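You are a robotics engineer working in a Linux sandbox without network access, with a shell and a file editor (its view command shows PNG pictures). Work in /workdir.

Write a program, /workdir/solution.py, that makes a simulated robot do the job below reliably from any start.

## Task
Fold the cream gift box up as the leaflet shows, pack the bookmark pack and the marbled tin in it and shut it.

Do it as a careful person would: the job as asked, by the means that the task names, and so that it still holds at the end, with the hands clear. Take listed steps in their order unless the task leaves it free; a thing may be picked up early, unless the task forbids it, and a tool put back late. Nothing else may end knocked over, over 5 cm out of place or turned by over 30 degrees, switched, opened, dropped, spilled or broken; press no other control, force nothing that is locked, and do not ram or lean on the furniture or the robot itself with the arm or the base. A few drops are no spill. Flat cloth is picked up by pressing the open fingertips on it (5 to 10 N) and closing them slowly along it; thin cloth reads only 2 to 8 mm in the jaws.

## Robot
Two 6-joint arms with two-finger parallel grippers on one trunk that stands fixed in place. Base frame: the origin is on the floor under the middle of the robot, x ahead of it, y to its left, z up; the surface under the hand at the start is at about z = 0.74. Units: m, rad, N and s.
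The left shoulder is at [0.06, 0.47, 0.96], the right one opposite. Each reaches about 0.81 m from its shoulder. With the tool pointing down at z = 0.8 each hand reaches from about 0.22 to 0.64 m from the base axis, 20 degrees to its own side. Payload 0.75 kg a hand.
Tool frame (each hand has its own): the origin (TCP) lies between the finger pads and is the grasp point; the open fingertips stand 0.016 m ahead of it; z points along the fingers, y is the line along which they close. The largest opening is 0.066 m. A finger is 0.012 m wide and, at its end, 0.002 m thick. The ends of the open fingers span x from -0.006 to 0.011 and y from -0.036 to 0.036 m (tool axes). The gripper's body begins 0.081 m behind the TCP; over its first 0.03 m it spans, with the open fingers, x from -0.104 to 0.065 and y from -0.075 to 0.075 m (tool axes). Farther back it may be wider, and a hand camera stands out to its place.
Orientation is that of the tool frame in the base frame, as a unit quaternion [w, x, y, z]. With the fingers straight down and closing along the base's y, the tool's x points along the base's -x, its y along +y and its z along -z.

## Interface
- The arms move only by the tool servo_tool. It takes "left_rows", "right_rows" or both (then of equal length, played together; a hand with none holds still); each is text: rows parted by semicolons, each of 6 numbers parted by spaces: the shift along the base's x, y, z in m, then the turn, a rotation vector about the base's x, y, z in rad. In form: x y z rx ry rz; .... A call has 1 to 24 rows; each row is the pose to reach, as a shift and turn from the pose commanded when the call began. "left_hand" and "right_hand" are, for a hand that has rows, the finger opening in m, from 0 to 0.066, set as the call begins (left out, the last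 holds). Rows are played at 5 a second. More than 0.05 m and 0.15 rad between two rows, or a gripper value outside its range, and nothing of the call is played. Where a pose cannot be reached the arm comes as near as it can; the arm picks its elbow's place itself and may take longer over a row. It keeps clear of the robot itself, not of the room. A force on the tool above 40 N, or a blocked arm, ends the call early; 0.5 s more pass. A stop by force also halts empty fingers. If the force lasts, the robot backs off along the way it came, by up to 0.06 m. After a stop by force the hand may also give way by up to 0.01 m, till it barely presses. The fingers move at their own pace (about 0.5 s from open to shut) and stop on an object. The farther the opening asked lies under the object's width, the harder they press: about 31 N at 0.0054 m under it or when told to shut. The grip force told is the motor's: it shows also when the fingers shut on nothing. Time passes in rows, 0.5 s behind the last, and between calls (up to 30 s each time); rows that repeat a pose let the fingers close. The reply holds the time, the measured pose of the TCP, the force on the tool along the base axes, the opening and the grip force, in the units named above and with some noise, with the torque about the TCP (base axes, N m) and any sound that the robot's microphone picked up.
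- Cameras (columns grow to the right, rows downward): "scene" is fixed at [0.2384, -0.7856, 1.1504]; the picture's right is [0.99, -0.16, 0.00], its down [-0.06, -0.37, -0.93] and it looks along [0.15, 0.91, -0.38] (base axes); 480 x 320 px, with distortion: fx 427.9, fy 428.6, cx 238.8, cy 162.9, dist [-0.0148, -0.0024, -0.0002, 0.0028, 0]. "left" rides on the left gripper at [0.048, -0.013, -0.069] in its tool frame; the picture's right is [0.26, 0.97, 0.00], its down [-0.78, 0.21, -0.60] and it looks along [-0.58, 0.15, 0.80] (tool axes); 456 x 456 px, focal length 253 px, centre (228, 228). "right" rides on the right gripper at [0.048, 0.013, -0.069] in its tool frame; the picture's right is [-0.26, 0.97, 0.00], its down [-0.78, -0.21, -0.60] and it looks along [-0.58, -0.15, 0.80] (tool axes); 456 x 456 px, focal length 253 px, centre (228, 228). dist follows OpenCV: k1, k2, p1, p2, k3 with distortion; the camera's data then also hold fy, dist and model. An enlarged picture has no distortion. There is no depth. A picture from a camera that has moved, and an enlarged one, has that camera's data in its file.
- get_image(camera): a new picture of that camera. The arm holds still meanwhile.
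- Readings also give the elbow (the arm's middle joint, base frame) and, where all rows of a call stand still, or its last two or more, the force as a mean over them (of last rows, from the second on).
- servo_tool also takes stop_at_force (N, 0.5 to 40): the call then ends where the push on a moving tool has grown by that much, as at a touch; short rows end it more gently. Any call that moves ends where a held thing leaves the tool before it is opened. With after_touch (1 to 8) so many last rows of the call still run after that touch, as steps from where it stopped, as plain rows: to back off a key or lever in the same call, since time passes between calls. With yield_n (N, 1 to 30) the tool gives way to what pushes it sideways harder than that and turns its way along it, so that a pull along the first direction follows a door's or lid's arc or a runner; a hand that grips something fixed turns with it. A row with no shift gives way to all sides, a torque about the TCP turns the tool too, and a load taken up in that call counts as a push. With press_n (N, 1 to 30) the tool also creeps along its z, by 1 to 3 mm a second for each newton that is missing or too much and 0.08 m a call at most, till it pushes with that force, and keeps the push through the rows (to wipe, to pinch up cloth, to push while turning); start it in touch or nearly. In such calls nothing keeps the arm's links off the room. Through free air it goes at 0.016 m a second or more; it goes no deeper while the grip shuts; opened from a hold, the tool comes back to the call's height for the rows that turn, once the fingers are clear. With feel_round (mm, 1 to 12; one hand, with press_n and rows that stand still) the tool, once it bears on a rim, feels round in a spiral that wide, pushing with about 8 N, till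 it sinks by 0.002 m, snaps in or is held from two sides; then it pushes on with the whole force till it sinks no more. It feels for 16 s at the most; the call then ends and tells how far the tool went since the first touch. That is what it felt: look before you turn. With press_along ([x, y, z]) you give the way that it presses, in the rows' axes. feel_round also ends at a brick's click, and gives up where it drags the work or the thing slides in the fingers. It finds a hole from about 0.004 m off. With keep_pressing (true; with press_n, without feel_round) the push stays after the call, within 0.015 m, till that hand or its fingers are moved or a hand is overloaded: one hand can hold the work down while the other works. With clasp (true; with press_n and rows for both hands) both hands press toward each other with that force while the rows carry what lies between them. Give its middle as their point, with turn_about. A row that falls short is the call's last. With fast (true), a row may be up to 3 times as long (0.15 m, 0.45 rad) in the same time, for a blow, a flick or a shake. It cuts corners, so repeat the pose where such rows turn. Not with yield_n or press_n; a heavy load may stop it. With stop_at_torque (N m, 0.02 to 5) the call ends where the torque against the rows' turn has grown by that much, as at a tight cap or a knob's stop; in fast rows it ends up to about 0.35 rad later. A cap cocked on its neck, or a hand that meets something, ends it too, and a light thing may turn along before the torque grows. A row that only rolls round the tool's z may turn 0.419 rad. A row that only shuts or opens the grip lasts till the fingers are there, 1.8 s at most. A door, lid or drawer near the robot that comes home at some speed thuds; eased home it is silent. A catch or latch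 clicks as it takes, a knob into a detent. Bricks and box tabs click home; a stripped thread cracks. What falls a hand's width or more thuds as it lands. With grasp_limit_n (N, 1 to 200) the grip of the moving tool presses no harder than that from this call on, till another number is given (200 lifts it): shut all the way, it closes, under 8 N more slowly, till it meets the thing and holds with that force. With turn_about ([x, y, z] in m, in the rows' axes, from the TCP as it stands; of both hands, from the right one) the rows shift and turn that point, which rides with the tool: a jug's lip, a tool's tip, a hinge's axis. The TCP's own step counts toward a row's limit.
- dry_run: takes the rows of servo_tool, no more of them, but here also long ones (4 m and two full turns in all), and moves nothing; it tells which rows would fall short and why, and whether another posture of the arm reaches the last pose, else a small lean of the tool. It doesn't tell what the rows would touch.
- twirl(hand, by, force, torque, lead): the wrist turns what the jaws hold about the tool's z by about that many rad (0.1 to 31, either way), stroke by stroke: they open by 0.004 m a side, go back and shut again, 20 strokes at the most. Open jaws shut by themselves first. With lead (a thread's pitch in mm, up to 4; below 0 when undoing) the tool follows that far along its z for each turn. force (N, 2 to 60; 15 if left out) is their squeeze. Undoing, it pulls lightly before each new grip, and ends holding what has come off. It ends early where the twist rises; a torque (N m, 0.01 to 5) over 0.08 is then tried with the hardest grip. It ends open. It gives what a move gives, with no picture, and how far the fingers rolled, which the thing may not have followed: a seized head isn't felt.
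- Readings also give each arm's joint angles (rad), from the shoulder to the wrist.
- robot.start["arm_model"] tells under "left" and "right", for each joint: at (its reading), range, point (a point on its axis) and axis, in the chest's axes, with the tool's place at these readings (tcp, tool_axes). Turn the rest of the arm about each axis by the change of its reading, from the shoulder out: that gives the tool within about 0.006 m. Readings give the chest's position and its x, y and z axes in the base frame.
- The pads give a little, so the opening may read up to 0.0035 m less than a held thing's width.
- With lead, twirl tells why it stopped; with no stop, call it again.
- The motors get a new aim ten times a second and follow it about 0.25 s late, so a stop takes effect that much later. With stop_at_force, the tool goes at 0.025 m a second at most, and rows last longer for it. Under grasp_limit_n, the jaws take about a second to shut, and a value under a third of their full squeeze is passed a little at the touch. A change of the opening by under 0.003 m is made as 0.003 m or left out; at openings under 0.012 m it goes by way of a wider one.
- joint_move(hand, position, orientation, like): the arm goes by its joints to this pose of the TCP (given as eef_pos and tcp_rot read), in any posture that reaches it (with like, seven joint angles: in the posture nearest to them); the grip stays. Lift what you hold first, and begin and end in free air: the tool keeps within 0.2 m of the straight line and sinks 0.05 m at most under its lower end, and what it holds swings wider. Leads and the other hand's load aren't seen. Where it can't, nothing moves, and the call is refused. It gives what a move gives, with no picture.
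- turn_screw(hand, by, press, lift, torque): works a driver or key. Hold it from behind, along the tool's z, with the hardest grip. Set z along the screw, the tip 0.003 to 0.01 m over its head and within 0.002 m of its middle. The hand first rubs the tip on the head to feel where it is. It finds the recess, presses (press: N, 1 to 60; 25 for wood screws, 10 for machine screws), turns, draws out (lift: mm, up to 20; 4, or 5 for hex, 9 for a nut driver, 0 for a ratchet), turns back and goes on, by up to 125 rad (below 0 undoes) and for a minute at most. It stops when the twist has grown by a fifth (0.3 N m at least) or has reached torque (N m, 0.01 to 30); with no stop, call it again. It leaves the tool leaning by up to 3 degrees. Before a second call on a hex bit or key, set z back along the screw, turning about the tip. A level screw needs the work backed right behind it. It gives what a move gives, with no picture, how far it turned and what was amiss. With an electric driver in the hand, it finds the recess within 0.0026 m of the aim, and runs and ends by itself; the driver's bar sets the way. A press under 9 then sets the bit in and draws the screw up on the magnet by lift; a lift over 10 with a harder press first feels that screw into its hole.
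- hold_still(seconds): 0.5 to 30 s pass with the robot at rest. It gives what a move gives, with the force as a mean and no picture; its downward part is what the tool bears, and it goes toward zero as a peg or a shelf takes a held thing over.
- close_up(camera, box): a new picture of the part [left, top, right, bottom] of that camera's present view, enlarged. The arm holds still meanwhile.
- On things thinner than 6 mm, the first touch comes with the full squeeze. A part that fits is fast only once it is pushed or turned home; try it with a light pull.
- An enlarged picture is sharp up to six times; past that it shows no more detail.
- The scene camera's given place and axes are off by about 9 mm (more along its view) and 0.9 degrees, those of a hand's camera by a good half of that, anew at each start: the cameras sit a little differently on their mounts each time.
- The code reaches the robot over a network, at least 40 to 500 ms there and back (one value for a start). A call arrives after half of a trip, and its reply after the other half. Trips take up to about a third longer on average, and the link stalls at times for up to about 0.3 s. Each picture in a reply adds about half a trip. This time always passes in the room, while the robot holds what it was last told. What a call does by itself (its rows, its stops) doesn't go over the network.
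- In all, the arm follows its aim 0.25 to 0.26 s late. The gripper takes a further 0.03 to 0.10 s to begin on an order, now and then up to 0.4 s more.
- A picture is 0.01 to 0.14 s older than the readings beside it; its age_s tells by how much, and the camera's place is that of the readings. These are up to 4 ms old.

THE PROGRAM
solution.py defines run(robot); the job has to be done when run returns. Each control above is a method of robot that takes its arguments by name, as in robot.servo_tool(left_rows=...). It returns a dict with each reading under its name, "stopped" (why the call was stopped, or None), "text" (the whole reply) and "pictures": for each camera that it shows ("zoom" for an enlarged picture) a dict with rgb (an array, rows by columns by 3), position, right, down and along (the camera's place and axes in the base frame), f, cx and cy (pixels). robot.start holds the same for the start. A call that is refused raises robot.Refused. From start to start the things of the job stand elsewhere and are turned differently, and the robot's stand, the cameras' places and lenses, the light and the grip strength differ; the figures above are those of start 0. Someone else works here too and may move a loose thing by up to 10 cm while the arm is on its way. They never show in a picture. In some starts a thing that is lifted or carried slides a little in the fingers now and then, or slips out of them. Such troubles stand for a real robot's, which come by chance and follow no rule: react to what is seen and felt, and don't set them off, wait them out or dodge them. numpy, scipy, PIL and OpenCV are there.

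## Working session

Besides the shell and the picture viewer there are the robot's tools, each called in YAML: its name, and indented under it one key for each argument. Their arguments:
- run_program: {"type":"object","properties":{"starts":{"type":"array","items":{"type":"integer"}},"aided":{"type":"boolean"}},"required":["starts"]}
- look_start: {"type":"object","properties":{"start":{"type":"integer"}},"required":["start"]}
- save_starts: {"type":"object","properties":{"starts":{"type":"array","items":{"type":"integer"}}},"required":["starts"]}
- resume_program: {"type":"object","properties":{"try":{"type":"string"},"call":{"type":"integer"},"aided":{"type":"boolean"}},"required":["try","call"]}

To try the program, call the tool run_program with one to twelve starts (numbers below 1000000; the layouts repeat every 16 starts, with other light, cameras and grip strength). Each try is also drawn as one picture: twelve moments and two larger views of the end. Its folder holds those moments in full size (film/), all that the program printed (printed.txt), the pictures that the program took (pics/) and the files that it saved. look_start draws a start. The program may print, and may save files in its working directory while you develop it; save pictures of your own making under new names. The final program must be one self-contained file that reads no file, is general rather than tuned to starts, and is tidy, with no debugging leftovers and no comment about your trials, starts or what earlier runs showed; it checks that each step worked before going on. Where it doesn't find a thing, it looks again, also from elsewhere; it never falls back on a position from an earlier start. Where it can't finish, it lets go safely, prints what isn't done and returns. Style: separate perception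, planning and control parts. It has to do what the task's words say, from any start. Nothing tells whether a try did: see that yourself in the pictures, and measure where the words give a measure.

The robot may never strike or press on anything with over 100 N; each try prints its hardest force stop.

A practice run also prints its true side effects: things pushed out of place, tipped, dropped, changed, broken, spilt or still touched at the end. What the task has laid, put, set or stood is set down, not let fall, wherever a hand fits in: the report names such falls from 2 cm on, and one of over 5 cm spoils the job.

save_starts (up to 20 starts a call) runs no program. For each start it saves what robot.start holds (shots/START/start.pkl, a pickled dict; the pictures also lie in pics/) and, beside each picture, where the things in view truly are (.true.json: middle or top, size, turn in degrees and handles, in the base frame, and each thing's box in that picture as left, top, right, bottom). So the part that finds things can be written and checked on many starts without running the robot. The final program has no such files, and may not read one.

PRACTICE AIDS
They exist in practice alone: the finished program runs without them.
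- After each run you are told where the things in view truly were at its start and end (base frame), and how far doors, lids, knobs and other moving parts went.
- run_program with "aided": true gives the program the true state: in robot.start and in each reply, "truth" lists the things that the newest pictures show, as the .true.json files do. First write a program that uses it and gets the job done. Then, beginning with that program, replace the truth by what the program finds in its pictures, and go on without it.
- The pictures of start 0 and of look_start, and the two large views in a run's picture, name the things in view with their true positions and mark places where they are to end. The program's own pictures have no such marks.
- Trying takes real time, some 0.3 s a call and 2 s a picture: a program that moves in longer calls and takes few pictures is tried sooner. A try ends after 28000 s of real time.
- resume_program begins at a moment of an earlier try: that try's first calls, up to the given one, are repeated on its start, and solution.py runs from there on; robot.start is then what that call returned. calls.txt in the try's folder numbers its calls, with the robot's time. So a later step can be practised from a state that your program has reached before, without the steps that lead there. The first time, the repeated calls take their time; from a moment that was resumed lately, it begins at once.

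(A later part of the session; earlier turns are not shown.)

```bash
cd /workdir; cat src/h_folding.py src/i_job.py
```

```text
class Folder(Worker):
    """Folds the box."""

    def fold_up(self, name):
        """Folds a panel up with one hand, in as many goes as it takes to stay up."""
        site = CLAW_SITES[name]
        self.bring(name)
        for _ in range(10):
            self.park('right')
            self.approach('left', claw_aim(site, 14, 0, WIDE, HOVER), creases=site.creases[:1])
            angle = max(0., sum(self.box[crease] for crease in site.creases))
            claw = next((claw for claw in site.claws if angle < claw.below), None)
            if claw is None:
                return
            if not self.bring(name):
                self._claw(site, claw, angle)
        raise Trouble('the %s does not stay up' % name)

    def _claw(self, site, claw, angle, press=17.):
        """One finger stands on the card. The other closes on the panel's edge, and the hand rolls."""
        reach, height = site.length * heading(angle)
        inset, upright = min(60 - reach, claw.inset), -2.5 * (angle <= 4)
        stance = lambda roll, opening, lift=0., force=0.: claw_aim(site, inset, roll, opening, lift, force)
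        trace = lambda aims, opening=None, **settings: self.trace('left', aims, opening, **settings)
        self.box.expect_between(site.creases[0], angle - 4, 104 if claw.pinch else angle + 40)
        for name, crease in self.box.creases.items():
            if crease.parent in site.creases:
                self.box.expect(name, self.box[name] - 7 * bool(claw.pinch), 2.4 + 3 * bool(claw.pinch))
        trace([stance(upright, WIDE, height + 20)])
        trace([stance(upright, WIDE, *stage) for stage in ((10, 0), (6, 0), (0, 0), (0, press / 2), (0, press))], step=20)
        trace([stance(upright, inset + reach, 0, press)], claw.closing, squeeze=12, hold=3)
        standing = self.arms['left'].opening - reach
        rolls = np.linspace(upright, claw.roll, 1 + int(np.ceil((claw.roll - upright) / 8.2)))[1:]
        trace([stance(roll, claw_opening(site.length, height, standing, roll), 0, press) for roll in rolls])
        if claw.pinch:
            trace([stance(claw.roll, max(7, claw.closing), 0, press)], claw.closing, squeeze=22, hold=4 + 5 * claw.pinch)
            if claw.closing < 14:
                trace([stance(claw.roll - 2, 17, 0, 5)], 17)
            trace([stance(claw.roll - 8, 27, 0, 4)], 27, squeeze=FULL_SQUEEZE)
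            trace([stance(28, 38, 0, 3), stance(18, 38, 2), stance(10, 38, 8)], 38)
            trace([stance(8, 50, 10), stance(0, 50, site.length + 15)], 50)
        else:
            narrow = self.arms['left'].opening
            wide = np.clip(narrow + 16, 50, WIDE)
            trace([stance(.7 * claw.roll, (narrow + wide) / 2, 1, 3), stance(.5 * claw.roll, wide, 4),
                   stance(.4 * claw.roll, wide, 8), stance(0, wide, .8 * site.length + 20)], wide, squeeze=FULL_SQUEEZE)

    def turn_ears(self, names, hold, peak, enough):
        """Turns ears in, as far as `peak`, till they rest at `enough`. The other hand holds the box."""
        holding = False
        self.park(hold.hand)
        for name in names:
            ear = EARS[name]
            for go in range(4):
                self.approach(ear.hand, ear_aim(ear, self.box[name], HOVER + 5), 40, creases=[name])
                if self.box[name] >= enough:
                    break
                if go == 3:
                    raise Trouble('the %s does not stay in' % name)
                if not holding:
                    self.hold_down(hold)
                    holding = True
                self._turn_ear(name, peak)
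        if holding:
            self.let_go(hold.hand)
            self.park(hold.hand)

    def _turn_ear(self, name, peak, force=1.4):
        ear, start, side = EARS[name], self.box[name], self.box.creases[name].parent
        outward, rest = 30 / np.tan(self.box[side] * DEG), springback(peak) + 6
        trace = lambda aims, opening=None, **settings: self.trace(ear.hand, aims, opening, **settings)
        self.box.expect_between(name, start - 4, rest + 12)
        self.box.unsettle([side], 4)
        trace([ear_aim(ear, start, height, outward + 2) for height in (HOVER + 5, 30)], 30)
        trace([ear_aim(ear, start, 30, outward / 2)], 4, squeeze=25, hold=2)
        trace([ear_aim(ear, angle, 30, outward / 2 * max(0, 1 - angle / 40), force)
               for angle in np.linspace(start, peak - 15, int((peak - start) / 8))[1:]], lead=.8)
        trace([ear_aim(ear, angle, force=force) for angle in (peak - 7, peak)], lead=.8, hold=10)
        trace([ear_aim(ear, rest + (peak - rest) * part, force=force * part) for part in np.linspace(1, 0, 10)[1:]])
        trace([ear_aim(ear, rest, height, outward / 2) for height in (30, 30, HOVER + 5)], 25, squeeze=FULL_SQUEEZE)

    def roll_front(self):
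        """Pushes the front wall up, and folds the inner wall over the ears and down inside."""
        box = self.box
        trace = lambda aims, opening=None, **settings: self.trace('right', aims, opening, **settings)
        self.park('left')
        self.approach('right', midline_aim((-150, HOVER + 10), -30), creases=['front'])
        front, rim, inner = (max(0, box[crease]) for crease in FRONT_CREASES)
        folding = lambda poses: [fold_aim(pose, front, rim, inner) for pose in poses]
        under = lambda angle: strip_contact(angle, rim + angle / 3, inner + angle / 4)
        start = np.maximum(under(front), [-999, 3])
        opening = min(20, (start[1] - 3) / sind(40)) if front < 20 else 44
        first = midline_aim(start, -40, opening / 2) if front < 20 else folding(FOLD_UP)[0]
        self.travel('right', first.raised(35).shifted([0, -18, 0]).at(box.spot), opening)
        self.hold_down(HOLD_BASE_FROM_BEHIND)
        lifting = [midline_aim(under(angle), -40, opening / 2, 2 * heading(20)) for angle in np.arange(front + 4, 22, 4)]
        trace([first.raised(0).shifted([0, -12, 0]), first] + lifting, step=12)
        trace(folding(FOLD_UP), 44, step=16, lead=.8)
        for stage in FOLD_OVER:
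            trace(folding(stage), step=12, lead=.8)
        self.trace('left', [pressing(HOLD_BASE_FROM_BEHIND).raised(6).shifted([0, *shift]) for shift in ((0, 0), (37, 55), (95, 62))])
        self.trace('left', [pressing(HOLD_BACK_WALL).raised(height) for height in (40, 12)], HOLD_BACK_WALL.opening)
        self.press_on(HOLD_BACK_WALL)
        for pose in FOLD_DOWN:
            trace(folding([pose]), pose.opening, step=8, turn_step=5.7, lead=.8)

    def pinch_tabs_home(self):
        """Pinches the inner wall to the front wall. Rocking the hand outward lifts the tabs over the
        floor of the box, and rocking it inward sets them in their slots, where they click."""
        arm, clicks = self.arms['right'], self.motion.clicks + TABS
        trace = lambda aims, opening=None, **settings: self.trace('right', aims, opening, lead=0, **settings)
        pinch = lambda lean, force=0.: midline_aim((-58.5, 17), lean, 4.75, (0, -force))
        trace([pinch(3, 3)], 0, step=5, hold=5)
        for lean in (6, 9, 12, 14):
            trace([pinch(-lean, 2)], turn_step=3.4, hold=2)
            trace([pinch(6, 8)], turn_step=3.4, hold=2)
            if self.motion.clicks >= clicks or lean > 6 and arm.opening < 9.5:
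                break
        trace([pinch(0).raised(3)], 24, hold=3)
        self.let_go('right')
        self.let_go('left')
        if self.motion.clicks < clicks and self.is_locked():
            self.press(PRESS_RIM, 22)
        return self.motion.clicks >= clicks

    def is_locked(self):
        """Looks whether the front wall stands, or how far it has sprung back."""
        for name in FRONT_EARS:
            self.box.expect(name, 86, 2.4)
        self.box.unsettle(('near side', 'far side') + BACK_EARS, 4)
        self.park('left')
        self.inspect('right', self.box, (0, -70, 25), ['front'], [dict(zip(FRONT_CREASES, state)) for state in FRONT_STATES])
        return self.box['front'] > 80

    def press(self, hold, force):
        self.hold_down(hold, force / 2)
        self.trace(hold.hand, [pressing(hold, force)], hold=5)
        self.let_go(hold.hand)

    def raise_back(self):
        """Lifts the lid by a wing till the back wall stands, so that its crease sets."""
        box = self.box
        trace = lambda aims, opening=None, **settings: self.trace('left', aims, opening, **settings)
        self.approach('left', wing_aim(box['back'], box['lid']).raised(55), 40)
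        back, lid = box['back'], box['lid']
        self.hold_down(HOLD_BASE_FROM_FRONT)
        box.expect_between('back', back - 4, 55)
        box.expect_between('lid', lid - 6, lid + 16)
        trace([wing_aim(back, lid).raised(height) for height in (40, 0)], 30, step=15)
        trace([wing_aim(back, lid)], 0, squeeze=12, hold=5)
        trace([wing_aim(angle, lid + angle / 5, 1) for angle in np.linspace(back, 40, 7)[1:]], lead=.8)
        trace([wing_aim(angle, lid + 8, 1) for angle in np.linspace(40, 80, 7)[1:]], lead=.8, hold=10)
        trace([wing_aim(42 + 38 * part, lid + 2 + 6 * part, part) for part in np.linspace(1, 0, 7)[1:]], lead=0)
        trace([wing_aim(42, lid + 2).raised(height) for height in (0, 0, 50)], 20, squeeze=FULL_SQUEEZE, lead=0)
        self.let_go('right')

    def shut_lid(self):
        """The left hand swings the lid over while the right one holds the box and then tucks the flap in."""
        box = self.box
        left = lambda aims, **settings: self.trace('left', aims, lead=.8, **settings)
        right = lambda aims, **settings: self.trace('right', aims, **settings)
        self.approach('right', pressing(HOLD_RIM_LOW).raised(45), creases=['back'])
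        back, lid, flap = box['back'], box['lid'], box['flap']
        self.travel('left', lid_aim(back, lid, 85, 42, gap=25).at(box.spot), 64)
        self.hold_down(HOLD_RIM_LOW, 13)
        box.expect_between('back', 30, 95)
        box.expect_between('lid', 0, 95)
        left([lid_aim(back, lid, 85, 42, gap=5)]
             + [lid_aim(back + (82 - back) * part, lid + (22 - lid) * part, 85 + 3 * part, 42, 1.2 * part)
                for part in np.linspace(0, 1, 8)])
        left([lid_aim(82 + 8 * min(1, 3 * part), 22 + 28 * part, 88 - 36 * part, 42 - 7 * part, 1.5 + 1.5 * part)
              for part in np.linspace(0, 1, 8)[1:]])
        left([lid_aim(90, angle, along, 35, 3) for angle, along in ((54, 53), (58, 55), (62, 56))])
        right([midline_aim((-55, height), -50) for height in (52, 57)], hold=1)
        right([midline_aim((-100, 62), -50), midline_aim((-110, 120), -45), flap_aim(90, 62, flap, 16)])
        tucking = lambda lid, angle: flap_aim(90, lid, angle, force=(angle - flap) / 14)
        right([tucking(60, angle) for angle in np.linspace(flap, 77, 4)], lead=.8)
        for stage in TUCK_IN:
            self.motion.move({'left': [lid_aim(90, angle, 55, 35, 3.5).at(box.spot) for angle, _ in stage],
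                              'right': [tucking(*angles).at(box.spot) for angles in stage]}, lead=.8)
        left([lid_aim(90, angle, 55, 35, 3.5) for angle in (79, 82)])
        right([midline_aim(point, -40) for point in ((-75, 62), (-110, 80))])
        left([lid_aim(90, angle, 55, 35, 5) for angle in (85, 88, 91)])
        self.trace('left', [lid_aim(90, 90, 55, 35).shifted(shift) for shift in ((0, 0, 10), (0, 20, 40), (0, 40, 90))])
        for crease in ('back', 'lid', 'flap'):
            box.expect(crease, 90, 4)


class Packer(Folder):
    """Puts the items into the box."""

    def find(self, item):
        """Looks where an item was last seen, and then all over the table."""
        try:
            return self.inspect('right', item)
        except Trouble:
            shots = self.scan('right', SEARCH_PLACES)
        if not self.watch.search_item(item, shots):
            raise Trouble('the %s is not to be found' % item.name)
        item.level = CARD * is_in_box(item, self.box)

    def clear_away(self, item):
        goal = parking_spot(item, self.watch.ground, self.watch.others(item))
        self.slide(item, lambda: item_stroke(item, goal, self.watch.ground),
                   lambda: np.linalg.norm(goal[:2] - item.spot[:2]) < 25)

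    def pack(self, item, place):
        """Takes an item from where it lies and sets it down at `place` in the box."""
        plan = lambda: packing_moves(item, self.box, place, self.watch.ground, self.watch.others(item))
        if plan() is None:
            self.clear_away(item)
        take, put, yaw = plan() or (None,) * 3
        if take is None:
            raise Trouble('the %s cannot be taken where it lies' % item.name)
        self.approach('right', take.raised(HOVER), thing=item)
        self.trace('right', [take.raised(height) for height in (45, 25)], thing=item, lead=.8)
        self.trace('right', [take], thing=item, step=12, lead=0)
        self.trace('right', [take], 0, item, squeeze=16, hold=6, lead=0)
        try:
            self._carry(item, take, put)
        except Trouble:
            self._set_down(item)
            raise
        item.values[:], item.level = [*to_world(self.box.spot, [*place, 0])[0, :2], wrapped(self.box.spot[2] + yaw)], CARD

    def _carry(self, item, take, put, clearance=68.):
        arm = self.arms['right']
        self._check_grip(item)
        start, end = take.raised(clearance).at(item.spot), put.raised(clearance).at(self.box.spot)
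        self.motion.move({'right': [start] + swing('right', start, end, .14)}, step=45, carrying=True)
        self._check_grip(item)
        self.watch.look('right', self.box, (NEAR, MOVED), item)
        self.trace('right', [put.raised(height) for height in (clearance, 35)], lead=.8, carrying=True)
        self.trace('right', [put.raised(12), put], step=12, lead=0, carrying=True)
        self.trace('right', [put, put, put.raised(HOVER + 10)], arm.opening + 12, squeeze=FULL_SQUEEZE, lead=0)

    def _check_grip(self, item):
        if abs(self.arms['right'].opening - item.width) > 6:
            raise Trouble('the %s is not in the hand' % item.name)

    def _set_down(self, item):
        pass


# ======================================================================================
# The job
# ======================================================================================

class Job(Packer):
    """The steps of the job. Each begins by looking, so that it can be taken again."""

    def steps(self):
        return [('find the things', self.survey),
                ('make room', self.make_room),
                ('lay the blank ready', self.lay_ready),
                ('fold the sides up', self.fold_sides),
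                ('crease the inner wall', self.crease_strip),
                ('turn the back ears in', self.turn_back_ears),
                ('turn the front ears in', self.turn_front_ears),
                ('lock the front wall', self.lock_front),
                ('fold the wings and the flap up', self.fold_lid),
                ('raise the back wall', self.fold_back),
                ('pack the box', self.pack_items),
                ('shut the box', self.shut)]

    def survey(self):
        watch = self.watch
        watch.search_blank()
        watch.calibration.spots.append(self.box.spot)
        for hand in HANDS:
            if self.calibrate(hand, 5) < 2:
                raise Trouble('the blank does not show')
            watch.survey += self.scan(hand)
        for item in watch.items:
            if not watch.search_item(item, watch.survey[-8:]):
                self.find(item)
        watch.map_table()

    def make_room(self):
        for item in sorted(self.watch.items, key=lambda item: item.spot[1]):
            if is_in_the_way(item):
                self.clear_away(item)

    def lay_ready(self):
        self.bring('near side')
        self.watch.calibration.spots.append(self.box.spot)
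        for hand in HANDS[::-1]:
            self.calibrate(hand, 3)

    def fold_sides(self):
        for name in ('near side', 'far side'):
            self.fold_up(name)

    def crease_strip(self):
        self.fold_up('strip')

    def turn_back_ears(self):
        self.bring('back ears')
        self.turn_ears(BACK_EARS, HOLD_FRONT_WALL, 166, 70)

    def turn_front_ears(self):
        self.bring('front ears')
        self.turn_ears(FRONT_EARS, HOLD_BACK_WALL, 135, 60)

    def lock_front(self):
        if self.is_locked():
            return self.press(PRESS_RIM, 22)
        self.bring('front')
        self.roll_front()
        if not (self.pinch_tabs_home() and self.is_locked()):
            raise Trouble('the tabs have not clicked home')

    def fold_lid(self):
        for name in ('near wing', 'far wing', 'flap'):
            self.fold_up(name)

    def fold_back(self):
        self.bring('back')
        self.turn_ears(BACK_EARS, HOLD_RIM, 166, 87)
        self.raise_back()
        self.inspect('left', self.box, (0, 80, 25), ['back'])

    def pack_items(self):
        self.bring('pack')
        self.park('left')
        for item, x in zip(self.watch.items, (-28.5, 53.5)):
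            self.find(item)
            self.pack(item, (x, 2))
            self.inspect('right', item)

    def shut(self):
        self.bring('shut')
        self.shut_lid()
        self.park('left')
        self.inspect('right', self.box, (0, 0, 40), ['back', 'lid'])

    def recover(self):
        """Gets both hands clear of the work."""
        for hand in HANDS:
            self.motion.back_out(hand, self.floor)
        for hand in HANDS:
            self.motion.unflip(hand)
            self.park(hand)

    def take(self, step, tries=4):
        """Tells whether the step was done."""
        for attempt in range(tries):
            try:
                if attempt:
                    self.recover()
                step()
                return True
            except Trouble as trouble:
                print('Trouble:', trouble)
        return False


def run(robot):
    job = Job(robot)
    steps = job.steps()
    while steps and job.take(steps[0][1]):
        steps.pop(0)
    job.take(job.recover)
    print('Not done: ' + ', '.join(name for name, _ in steps) if steps else 'The box is folded, packed and shut.')
```

```bash
cd /workdir; cat src/d_planning.py
```

```text
# ======================================================================================
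# Planning: the hands' gestures, in the box's frame
# ======================================================================================

# One go at folding up a panel that stands at less than `below`: how far the hand rolls, how far
# from the crease its standing finger may be, how far it closes, and for how many seconds it then
# pinches the panel far over so that the fold sets.
Claw = namedtuple('Claw', 'below roll inset closing pinch')
SIDE_CLAWS = (Claw(8, 32, 24, 0, 0), Claw(25, 42, 24, 0, 0), Claw(50, 46, 24, 0, 0), Claw(81, 46, 36, 18.3, 4))
WING_CLAWS = (Claw(12, 38, 24, 0, 0), Claw(88, 46, 33, 0, 4))
FLAP_CLAWS = (Claw(12, 38, 24, 0, 0), Claw(42, 46, 24, 35, 0))
STRIP_CLAWS = (Claw(4, 32, 24, 0, 0), Claw(7, 42, 24, 0, 0))

Site = namedtuple('Site', 'creases point outward length claws')
CLAW_SITES = {'far side': Site(('far side',), (HALF_WIDTH, 15), (1, 0), 47.2, SIDE_CLAWS),
              'near side': Site(('near side',), (-HALF_WIDTH, 0), (-1, 0), 47.2, SIDE_CLAWS),
              'strip': Site(('rim', 'inner'), (0, -117), (0, -1), 47.3, STRIP_CLAWS),
              'near wing': Site(('near wing',), (-WING_CREASE, 185), (-1, 0), 39, WING_CLAWS),
              'far wing': Site(('far wing',), (WING_CREASE, 185), (1, 0), 39, WING_CLAWS),
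              'flap': Site(('flap',), (0, 236.5), (0, 1), FLAP, FLAP_CLAWS)}

Ear = namedtuple('Ear', 'hand x y closing lean')
EARS = {'near back ear': Ear('left', -1, 1, -1, (0, 0)), 'far back ear': Ear('left', 1, 1, -1, (0, 15)),
        'near front ear': Ear('right', -1, -1, 1, (0, 0)), 'far front ear': Ear('right', 1, -1, 1, (-8, -20))}

# Where and how one hand holds the box down while the other works.
Hold = namedtuple('Hold', 'hand point turn opening')
HOLD_FRONT_WALL = Hold('right', (0, -104, 5), hand_turn((-1, 0), (0, -42)), 60)
HOLD_BACK_WALL = Hold('left', (0, 106, 5), hand_turn((1, 0), (0, 40)), 60)
HOLD_BASE_FROM_BEHIND = Hold('left', (0, 5, 5), hand_turn((1, 0), (0, 38)), 30)
HOLD_BASE_FROM_FRONT = Hold('right', (0, 4, 5), hand_turn((1, 0), (0, -30)), 60)
HOLD_RIM = Hold('right', (0, -58, 52), hand_turn((-1, 0), (0, -35)), 60)
HOLD_RIM_LOW = Hold('right', (0, -56, 49), hand_turn((0, 1), (0, -50)), 0)
PRESS_RIM = Hold('right', (0, -62, 51), hand_turn((-1, 0), (0, -10)), 60)
PRESS_LID = Hold('left', (0, -25, 51), hand_turn((1, 0), (0, 20)), 60)


def pressing(hold, force=0.):
    return aim(hold.point, hold.turn, push=-force * UP)


def springback(peak):
    """The angle at which a crease comes to rest after it was folded to `peak`."""
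    return max(0., .56 * (peak - 12))


def claw_aim(site, inset, roll, opening, height=0., press=0.):
    """One finger stands on the card, `inset` from the crease. The other lies beyond the free
    edge, and lifts it as the hand rolls."""
    outward = np.array(site.outward)
    point = [*(site.point - inset * outward), height + 2.5 + 2 * sind(max(roll, 0))]
    return aim(point, hand_turn(abs(outward), -roll * outward), -outward.sum() * opening / 2, -press * UP)


def claw_opening(length, height, standing, roll):
    """The opening at which a rolled claw holds a panel whose edge began at `height`."""
    return standing * cosd(roll) + np.sqrt(max(length ** 2 - (height + standing * sind(roll)) ** 2, 0))


def ear_aim(ear, angle, height=30., outward=0., force=0.):
    """The fingers stand astride an ear that is turned in by `angle`."""
    along = np.array([-ear.x * sind(angle), ear.y * cosd(angle)])
    ahead = np.array([-ear.x * cosd(max(angle, 0)), -ear.y * sind(max(angle, 0))])
    point = np.array([ear.x * (HALF_WIDTH + outward), ear.y * EAR_CREASE]) + 42 * along
    return aim([*point, height], hand_turn(ear.closing * ahead, along * (along @ ear.lean)),
               push=[*(force * ahead), 0])


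def strip_point(front, rim, inner, along, off=CARD / 2):
    """(y, z) of a point of the inner wall, `along` from its crease and `off` toward its outside."""
    total = front + rim + inner
    return np.array([-HALF_DEPTH, CARD / 2]) + (WALL * heading(180 - front) + RIM * heading(180 - front - rim)
                                                + along * heading(180 - total) + off * heading(270 - total))


def strip_contact(front, rim, inner, along=32, off=3.4):
    """(y, z) of the fingertip that pushes the front wall up: at first with its flank under the
    inner wall's edge, later with its tip on that wall."""
    if front + rim + inner < 70:
        return strip_point(front, rim, inner, INNER) - 12 * heading(110) - 3 * heading(20)
    return strip_point(front, rim, inner, along, off)


FRONT_CREASES = ('front', 'rim', 'inner')
TABS, LOCKED = 2, (89.5, 80, 98)
# How the three creases come to rest, the farther they were folded.
FRONT_STATES = ((0, 8, 0), (15, 12, 2), (30, 15, 3), (45, 18, 5), (48, 30, 15), (50, 42, 30), (50, 53, 54), LOCKED)

# The way of the leading finger as it raises the front wall, folds the inner wall over the rim,
# and takes it down inside.
Fold = namedtuple('Fold', 'front rim inner along off lean opening push')
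FOLD_UP = [Fold(front, 14 + front / 15, 10, 32, 3.4, 40, 44, (1.5, 0)) for front in range(28, 69, 8)]
FOLD_OVER = ([Fold(78, 19, 10, 32, 3.4, 40, 44, (1.5, 0)), Fold(88, 20, 10, 32, 3.4, 40, 44, (1.5, 0))],
             [Fold(88, 30, 14, 32, 3.4, 34, 44, (1.5, -1)), Fold(88, 42, 14, 32, 3.4, 31.6, 44, (1.5, -1))],
             [Fold(86, 56, 17, 32, 3, 27, 44, (1, -3)), Fold(84, 70, 20, 33, 2.5, 22, 44, (0, -4))])
FOLD_DOWN = (Fold(85, 82, 22, 33, 2, 12, 44, (0, -4)), Fold(86, 90, 30, 33, 1.4, 0, 39, (0, -4)),
             Fold(89, 92, 58, 33, 1.4, -3, 27, (0, -3)))


def fold_aim(pose, front, rim, inner):
    """The aim for a pose, where the creases already rest at the given angles."""
    pose = pose._replace(front=max(front, pose.front))
    if rim + inner > pose.rim + pose.inner:
        pose = pose._replace(rim=rim, inner=inner, lean=min(pose.lean, np.interp(rim + inner, (30, 90), (40, 22))))
    return midline_aim(strip_contact(*pose[:5]), -pose.lean, pose.opening / 2, pose.push)


def lid_point(back, lid, along, off=0.):
    """(y, z) of a point of the lid, `along` from its crease and `off` toward its inside."""
    return (np.array([HALF_DEPTH, CARD / 2]) + WALL * heading(back) + along * heading(back + lid)
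            + off * heading(back + lid + 90))


def midline_aim(point, lean, finger=0., push=(0, 0)):
    """An aim on the box's midline, given as (y, z), with the fingers closing along y."""
    return aim([0, *point], hand_turn((0, 1), (0, lean)), finger, [0, *push])


def wing_aim(back, lid, force=0.):
    """The fingers pinch the near wing, to lift the lid and the back wall by it."""
    turn = hand_turn((1, 0), (0, .6 * min(0, 62 - back - lid)))
    return aim([-WING_CREASE, *lid_point(back, lid, 92, 22)], turn, push=[0, *(force * heading(back + lid + 100))])


def lid_aim(back, lid, along, lean, force=0., gap=0.):
    """The leading finger pushes the lid from behind: at first with its flank on the lid's far
    edge, later with its tip. The other finger trails, to back up the back wall."""
    slope = max(back + lid, 110 - lean)
    point = (lid_point(back, lid, LID + CARD / 2, -CARD / 2) - (LID + CARD / 2 - along) * heading(slope)
             + 2 * heading(slope - 90) + [gap, 0])
    return midline_aim(point, lean, -32, force * heading(back + lid + 90))


# The angles of the lid and of its flap while the flap is tucked in behind the front wall.
TUCK_IN = ([(62, 87), (64, 97), (66, 102)], [(68, 103), (70, 104), (72, 104)], [(74, 102), (76, 100)])


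def flap_aim(back, lid, flap, off=3.4, force=0.):
    """The shut fingertips push the flap toward the box."""
    slope = back + lid + flap
    point = lid_point(back, lid, LID) + 27 * heading(slope) + off * heading(slope - 90)
    return midline_aim(point, -40, push=force * heading(slope + 90))


# ======================================================================================
# Planning: where the box has to lie, and how things get there
# ======================================================================================

LOWEST_JOINTS = np.array([-2.5, -.3, .35, -2.85, .2, -2.9])
HIGHEST_JOINTS = np.array([2.5, 1.15, 2.9, 2.85, 2.1, 2.9])
BODY_FRONT, BODY_TOP = 168., 875.
REACH_OF_STANDING = TABLE + 300
SLIGHT_TURN = 4.


def excess(amount):
    return np.maximum(amount, 0)


def strain(hand, aims, spots, ground=None, margin=0.):
    """By about how many mm the aims, given in the frame of each spot, are out of reach or
    too near the robot's body or anything that stands."""
    axes, origin = frame_of(np.atleast_2d(spots))
    total = np.zeros(len(origin))
    for goal in aims:
        tcp, turn = axes @ goal.tcp + origin, axes @ goal.turn
        joints = joints_for(hand, tcp, turn)
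        beyond = np.maximum(joints - HIGHEST_JOINTS, LOWEST_JOINTS - joints)
        balls, radii = tcp[:, None] + HAND_BALLS[:, :3] @ np.swapaxes(turn, 1, 2), HAND_BALLS[:, 3]
        inside = np.minimum(BODY_FRONT - balls[..., 0], BODY_TOP - balls[..., 2]) + radii
        if ground:
            low = balls[..., 2] < REACH_OF_STANDING
            inside = np.maximum(inside, np.where(low, radii - ground.clearance(balls), -99))
        total += excess(200 * beyond.max(1) + margin) + excess(inside.max(1) + margin)
    return total


class Station:
    """What a piece of work asks of the box's spot: reach for the hands, and table under them."""

    SPOTS = grid(range(340, 521, 10), range(-80, 241, 10), range(-20, 21, 5))

    def __init__(self, usual, aims, presses):
        self.usual, self.aims, self.presses = np.array(usual), aims, np.array(presses, float)

    def strain(self, spots, box, ground, margin=0.):
        spots = np.atleast_2d(spots)
        total = sum(strain(hand, [goal for name, goal in self.aims if name == hand], spots, ground, margin)
                    for hand in HANDS)
        total += excess(margin + 8 - ground.support(to_world(spots, self.presses))).max(1)
        return total + excess(margin + 5 - ground.clearance(to_world(spots, box.corners()))).max(1)

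    def suits(self, box, ground, margin=0.):
        near = abs(wrapped(box.spot[2])) < 25 and np.linalg.norm(box.spot[:2] - self.usual) < 150
        return near and self.strain(box.spot, box, ground, margin)[0] < 1

    def costs(self, box, ground):
        return 5 * self.strain(self.SPOTS, box, ground, 10) + 20 * self.strain(self.SPOTS, box, ground)


def best_spot(stations, box, ground):
    """A spot that suits the first of the stations, and as many of the next ones as can be."""
    spots, first = Station.SPOTS, stations[0]
    costs = first.costs(box, ground) + np.linalg.norm(spots[:, :2] - first.usual, axis=1) + 3 * abs(spots[:, 2])
    costs += 20 * (abs(wrapped(spots[:, 2] - box.spot[2])) > SLIGHT_TURN)
    later = np.zeros(len(spots))
    for station in stations[1:]:
        later = np.maximum(later, np.minimum(station.costs(box, ground), 80))
        costs += later
    return spots[costs.argmin()]


def claw_station(usual, name):
    site = CLAW_SITES[name]
    stances = (14, -2.5, WIDE), (24, 25, 50), (site.claws[-1].inset, site.claws[-1].roll, 25)
    return Station(usual, [('left', claw_aim(site, *stance)) for stance in stances], [claw_aim(site, 14, 0, 0).tip])


def held_station(usual, hold, hand, aims):
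    return Station(usual, [(hold.hand, pressing(hold))] + [(hand, goal) for goal in aims],
                   [np.add(hold.point, [side, 0, 0]) for side in (-30, 30)])


def ear_station(hold, names):
    aims = [ear_aim(EARS[name], angle) for name in names for angle in range(0, 161, 40)]
    return held_station((390, 10), hold, EARS[names[0]].hand, aims)


BACK_EARS, FRONT_EARS = ('near back ear', 'far back ear'), ('near front ear', 'far front ear')
STATIONS = {
    'near side': claw_station((395, 120), 'near side'),
    'far side': claw_station((405, 120), 'far side'),
    'strip': claw_station((390, 120), 'strip'),
    'back ears': ear_station(HOLD_FRONT_WALL, BACK_EARS),
    'front ears': ear_station(HOLD_BACK_WALL, FRONT_EARS),
    'front': held_station((390, 40), HOLD_BASE_FROM_BEHIND, 'right',
                          [midline_aim((-175, 5), -40), midline_aim((-63, 17), 5), pressing(PRESS_RIM)]),
    'near wing': claw_station((400, 20), 'near wing'),
    'far wing': claw_station((400, 20), 'far wing'),
    'flap': claw_station((400, 20), 'flap'),
    'back': held_station((400, 20), HOLD_BASE_FROM_FRONT, 'left', [wing_aim(0, 0), wing_aim(80, 8)]),
    'pack': Station((390, 0), [('right', aim((x, 0, 8), hand_turn((0, 1), (-lean, 0))))
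                               for x, lean in ((-28, 0), (54, 20))], [(-50, 0, 0), (50, 0, 0)]),
    'shut': held_station((400, 20), HOLD_RIM_LOW, 'left', [lid_aim(34, 0, 85, 42, gap=25), lid_aim(90, 90, 55, 35)])}


def route(start, shift, turn, pivot):
    """Spots along which a thing's point `pivot` shifts, and the thing turns about it."""
    parts = np.linspace(0, 1, 2 + int(max(np.linalg.norm(shift) / 15, abs(turn) / 3.5)))
    yaws = start[2] + turn * parts
    path = to_world(start, pivot)[0, :2] + np.outer(parts, shift)
    return np.c_[path - (about(2, yaws * DEG) @ pivot)[:, :2], yaws]


def crowding(box, spots, ground, others):
    """By how much the box lacks room at the spots, all told."""
    points = to_world(spots, box.corners())
    room = np.minimum(ground.clearance(points), points[..., 0] - BODY_FRONT + 30)
    for other in others:
        room = np.minimum(room, np.linalg.norm(points[..., :2] - other.spot[:2], axis=2) - other.radius)
    return excess(15 - np.minimum(room.min(1), ground.support(to_world(spots, BLANK_MIDDLE))[:, 0] - 90)).sum()


def turning_place(box, turn, ground, others):
    """Where the middle of the blank has room to turn between the two hands, and which way round."""
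    middle = to_world(box.spot, BLANK_MIDDLE)[0, :2]

    def cost(option):
        place, way = option
        spots = route(box.spot + np.r_[place - middle, 0], np.zeros(2), way, BLANK_MIDDLE)[::2]
        return crowding(box, spots, ground, others) + .5 * np.linalg.norm(place - [380, 30]) + .3 * abs(way)

    return min(itertools.product(grid(range(340, 481, 20), range(-30, 171, 20)), (turn, turn - 360 * np.sign(turn))), key=cost)


def stroke_worth(hold, spots, ground):
    """How many of the spots a hand can follow as it presses on a thing, and how easily."""
    strains = strain(hold.hand, [pressing(hold)], spots, ground)
    tips = np.add(hold.point, np.outer([-.5, .5], hold.opening * hold.turn[:, 1]))
    strains += excess(10 - ground.support(to_world(spots, tips)).min(1))
    axes, origin = frame_of(spots)
    joints = joints_for(hold.hand, axes @ pressing(hold).tcp + origin, axes @ hold.turn)
    strains[1:] += abs(np.diff(joints, axis=0)).max(1) > 1
    count = np.argmax(np.r_[strains, 1] > 0)
    return count, .5 * hold.turn[2, 2] ** 2 - joints[:max(count, 1), 1].max() - .1 * abs(joints[0, 5])


def one_handed_stroke(holds, spots, ground):
    """The hold that takes a thing farthest along the spots, and how far."""
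    best = max(holds, key=lambda hold: stroke_worth(hold, spots, ground))
    return [best], stroke_worth(best, spots, ground)[0]


def two_handed_stroke(holds, spots, ground):
    """A hold for each hand, well apart so that they can turn the thing, and how far they take it."""
    rated = sorted(((stroke_worth(hold, spots, ground), hold) for hold in holds), key=lambda pair: pair[0])
    best_at = {(hold.hand, *hold.point[:2]): (worth, hold) for worth, hold in rated}
    options = [((0, 0), [])]
    for (left_worth, left), (right_worth, right) in itertools.product(best_at.values(), repeat=2):
        balls = [HAND_BALLS[:, :3] @ hold.turn.T + pressing(hold).tcp for hold in (left, right)]
        gaps = np.linalg.norm(balls[0][:, None] - balls[1], axis=2) - HAND_BALLS[:, 3] - HAND_BALLS[:, 3:]
        if (left.hand, right.hand) == HANDS and gaps.min() > 45:
            apart = (to_world(spots, left.point) - to_world(spots, right.point))[:, 0]
            count = min(left_worth[0], right_worth[0], np.argmax(np.r_[apart[:, 1], 0] < 90))
            options.append(((count, left_worth[1] + right_worth[1] + np.linalg.norm(apart[0]) / 400), [left, right]))
    (count, _), pair = max(options, key=lambda option: option[0])
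    return pair, count


def drag_holds(hands, points, opening, leans):
    return [Hold(hand, np.add(point, 3 * abs(sind(lean)) * UP), hand_turn(heading(way), lean * heading(way + 90)), opening)
            for hand, point, way, lean in itertools.product(hands, points, range(0, 360, 45), leans)]


def turning_holds(box):
    """The ways for two hands to press on the box, as far as it is folded."""
    if max(box.values[3:]) < 5:
        points = mirrored((60, -140), (115, -90), (115, 90), (60, 210)) + [(0, -30), (0, 140)]
        return drag_holds(HANDS, [(x, y, 3) for x, y in points], 16, (-35, -18, 0, 18))
    holds = [HOLD_FRONT_WALL] if box['front'] < 5 else [HOLD_BASE_FROM_FRONT]
    return holds + [Hold('left', (0, y, 3.5), hand_turn((1, 0), (0, lean)), 40)
                    for y in (150, 190) for lean in (0, 15) if box['back'] < 5]


def shifting_holds(box):
    """The ways for one hand to press on the box: near its middle, else it would swing round."""
    if max(box.values[3:]) < 5:
        return drag_holds(HANDS, [(0, 50, 3)], 60, (-35, -18, 0, 18))
    return drag_holds(HANDS, [(0, 15, 3)], 44, (-12, 0, 12))


def box_stroke(box, goal, ground, others):
    """The holds and the spots for sliding the box toward `goal`. It turns under two hands only."""
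    middle, end = (to_world(spot, BLANK_MIDDLE)[0, :2] for spot in (box.spot, goal))
    turn = wrapped(goal[2] - box.spot[2])
    if abs(turn) > SLIGHT_TURN:
        for place in (end, (end + middle) / 2, middle):
            spots = route(box.spot, place - middle, turn, BLANK_MIDDLE)
            holds, count = two_handed_stroke(turning_holds(box), spots, ground)
            if count == len(spots) and (abs(turn) < 20 or not crowding(box, spots[1:], ground, others)):
                return holds, spots[1:]
        place, turn = turning_place(box, turn, ground, others)
        if np.linalg.norm(place - middle) > 30:
            end = place
        else:
            spots = route(box.spot, place - middle, turn, BLANK_MIDDLE)
            holds, count = two_handed_stroke(turning_holds(box), spots, ground)
            if count > 1:
                return holds, spots[1:count]
    spots = route(box.spot, end - middle, 0, BLANK_MIDDLE)
    holds, count = one_handed_stroke(shifting_holds(box), spots, ground)
    return holds, spots[1:count]


def item_stroke(item, goal, ground):
    spots = route(item.spot, goal[:2] - item.spot[:2], wrapped(goal[2] - item.spot[2]), np.zeros(3))
    holds, count = one_handed_stroke(drag_holds(['right'], [(0, 0, item.height + 1)], 24, (-20, 0, 20)), spots, ground)
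    return holds, spots[1:count]


def is_in_the_way(item):
    """Whether an item lies where the blank or the hands need the room."""
    x, y, _ = to_world(item.spot, item.corners()).T
    return np.any((y > -188) & (y < 420) & (x < 600))


def is_in_box(item, box):
    return np.all(abs(to_local(box.spot, to_world(item.spot, [0, 0, 0])[0])[:2]) < [HALF_WIDTH, HALF_DEPTH])


def parking_spot(item, ground, things):
    """A free spot for an item, to the right of the work and within easy reach."""
    spots = grid(range(300, 521, 15), range(-380, -244, 15), [0.])
    spots[:, 2] = item.spot[2] if item.is_round else min((-90, 90, -270, 270), key=lambda yaw: abs(yaw - item.spot[2]))
    paths = np.linspace(item.spot, spots, 12)
    room = np.minimum(ground.support(spots) - item.length / 2 - 10, ground.clearance(spots) - 100)
    for other in things:
        outline = to_world(other.spot, other.corners())[:, :2]
        gaps = np.linalg.norm(paths[..., None, :2] - outline, axis=3).min(2) - item.length / 2
        room = np.minimum(room, np.minimum(gaps[-1] - 45, gaps[3:].min(0)))
    return spots[np.argmin(10 * excess(-room) + np.linalg.norm(spots[:, :2] - [400, -290], axis=1))]


def packing_moves(item, box, place, ground, things):
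    """The aim at which the right hand takes an item, in the item's frame; the one at which it sets
    it down at `place`, in the box's frame; and the item's yaw there. None if it cannot be taken."""
    outlines = np.vstack([thing.edge_points() for thing in things])
    options = []
    for way, closing, lean in itertools.product(range(0, 360, 20 if item.is_round else 180), (90, 270), range(-25, 26, 5)):
        grip = lambda point, angle: aim(point, hand_turn(heading(angle), lean * heading(angle + 90)))
        height = 4 + 5 * abs(sind(lean))
        take, put = grip((0, 0, height + item.level), way), grip((*place, height + CARD), closing)
        fingers = to_world(item.spot, np.outer([-38, 38], [*heading(way), 0]))
        tightness = excess(12 - np.linalg.norm(outlines[:, None, :2] - fingers[:, :2], axis=2).min())
        cost = tightness + strain('right', [take], item.spot, ground, 4)[0] + strain('right', [put], box.spot, ground, 4)[0]
        rolls = [joints_for('right', goal.tcp, goal.turn)[5] for goal in (take.at(item.spot), put.at(box.spot))]
        options.append((cost + .05 * abs(lean) + .3 * abs(rolls[0] - rolls[1]), cost, take, put, closing - way))
    _, cost, take, put, yaw = min(options, key=lambda option: option[0])
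    return (take, put, yaw) if cost < 6 else None


SEARCH_PLACES = ((300, 220), (520, 220), (420, 380), (420, 20))
SLANTS = np.array([row for row in grid(range(0, 61, 12), range(0, 360, 30), range(0, 360, 30)) if row[0] or not row[1]])
SIGHTS = np.array([hand_turn(heading(roll), slant * heading(way)) for slant, way, roll in SLANTS])
CAMERA_PLACE = np.array([48., 0., -69.])  # in the tool frame


def viewpoints(hand, target, distances, count, floor, ground, other_arm, near=None):
    """Aims from which a hand's camera sees `target`, above its fingers in the picture: first a
    steep one close to the aim `near`, then ones that differ most."""
    sights, slants = np.tile(SIGHTS, (len(distances), 1, 1)), np.tile(SLANTS[:, 0], len(distances))
    ranges = np.repeat(distances, len(SIGHTS))
    eyes, turns = target - ranges[:, None] * sights[..., 2], sights @ about(1, 20 * DEG)
    tcps = eyes - turns @ CAMERA_PLACE
    joints = joints_for(hand, tcps, turns)
    balls, radii = tcps[:, None] + HAND_BALLS[:, :3] @ np.swapaxes(turns, 1, 2), HAND_BALLS[:, 3]
    x, y, z = np.moveaxis(balls, -1, 0)
    side = np.sign(SHOULDER[hand][1])
    aside = ground.clearance(balls) - 15 if ground else np.minimum(600 - x, max(330, side * target[1] + 120) - side * y)
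    centres, sizes = other_arm
    apart = np.min(np.linalg.norm(balls[:, :, None] - centres, axis=3) - sizes, 2)
    room = np.min([z - floor, np.maximum(x - BODY_FRONT, z - BODY_TOP) - 20, aside, apart - 45, side * y + 190], 0) - radii
    usable = (room.min(1) > 0) & np.all((joints > LOWEST_JOINTS + [0, 0, .4, .9, .25, .3])
                                        & (joints < HIGHEST_JOINTS - [0, .05, 0, .9, .05, .3]), 1)
    if not usable.any():
        raise Trouble('the %s hand has no view of the work' % hand)
    along = np.clip(np.einsum('nkd,nd->nk', centres - eyes[:, None], sights[..., 2]), 0, ranges[:, None])
    beside = np.linalg.norm(eyes[:, None] + along[..., None] * sights[:, None, :, 2] - centres, axis=2) - sizes
    costs = slants + .1 * abs(ranges - distances[0]) + excess(50 - beside.min(1)) + 1e6 * ~usable
    weights = [3, 2, 2, 1.2, 1.5, .6]
    usual = joints * [1, 1, 1, 1, 1, 0] if near is None else joints_for(hand, near.tcp, near.turn)
    chosen = [np.argmin(costs + 15 * np.linalg.norm((joints - usual) * weights, axis=1))]
    gaps = np.where(costs < costs.min() + 45, np.inf, -1)
    while len(chosen) < count:
        gaps = np.minimum(gaps, np.linalg.norm((joints - joints[chosen[-1]]) * weights, axis=1))
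        chosen.append(gaps.argmax())
    return [aim_of_tool(tcps[k], turns[k]) for k in chosen[:1] + sorted(chosen[1:], key=lambda k: joints[k, 5])]


def parked(hand):
    return aim((330, 270 * np.sign(SHOULDER[hand][1]), TABLE + 200), hand_turn((0, 1)))
```

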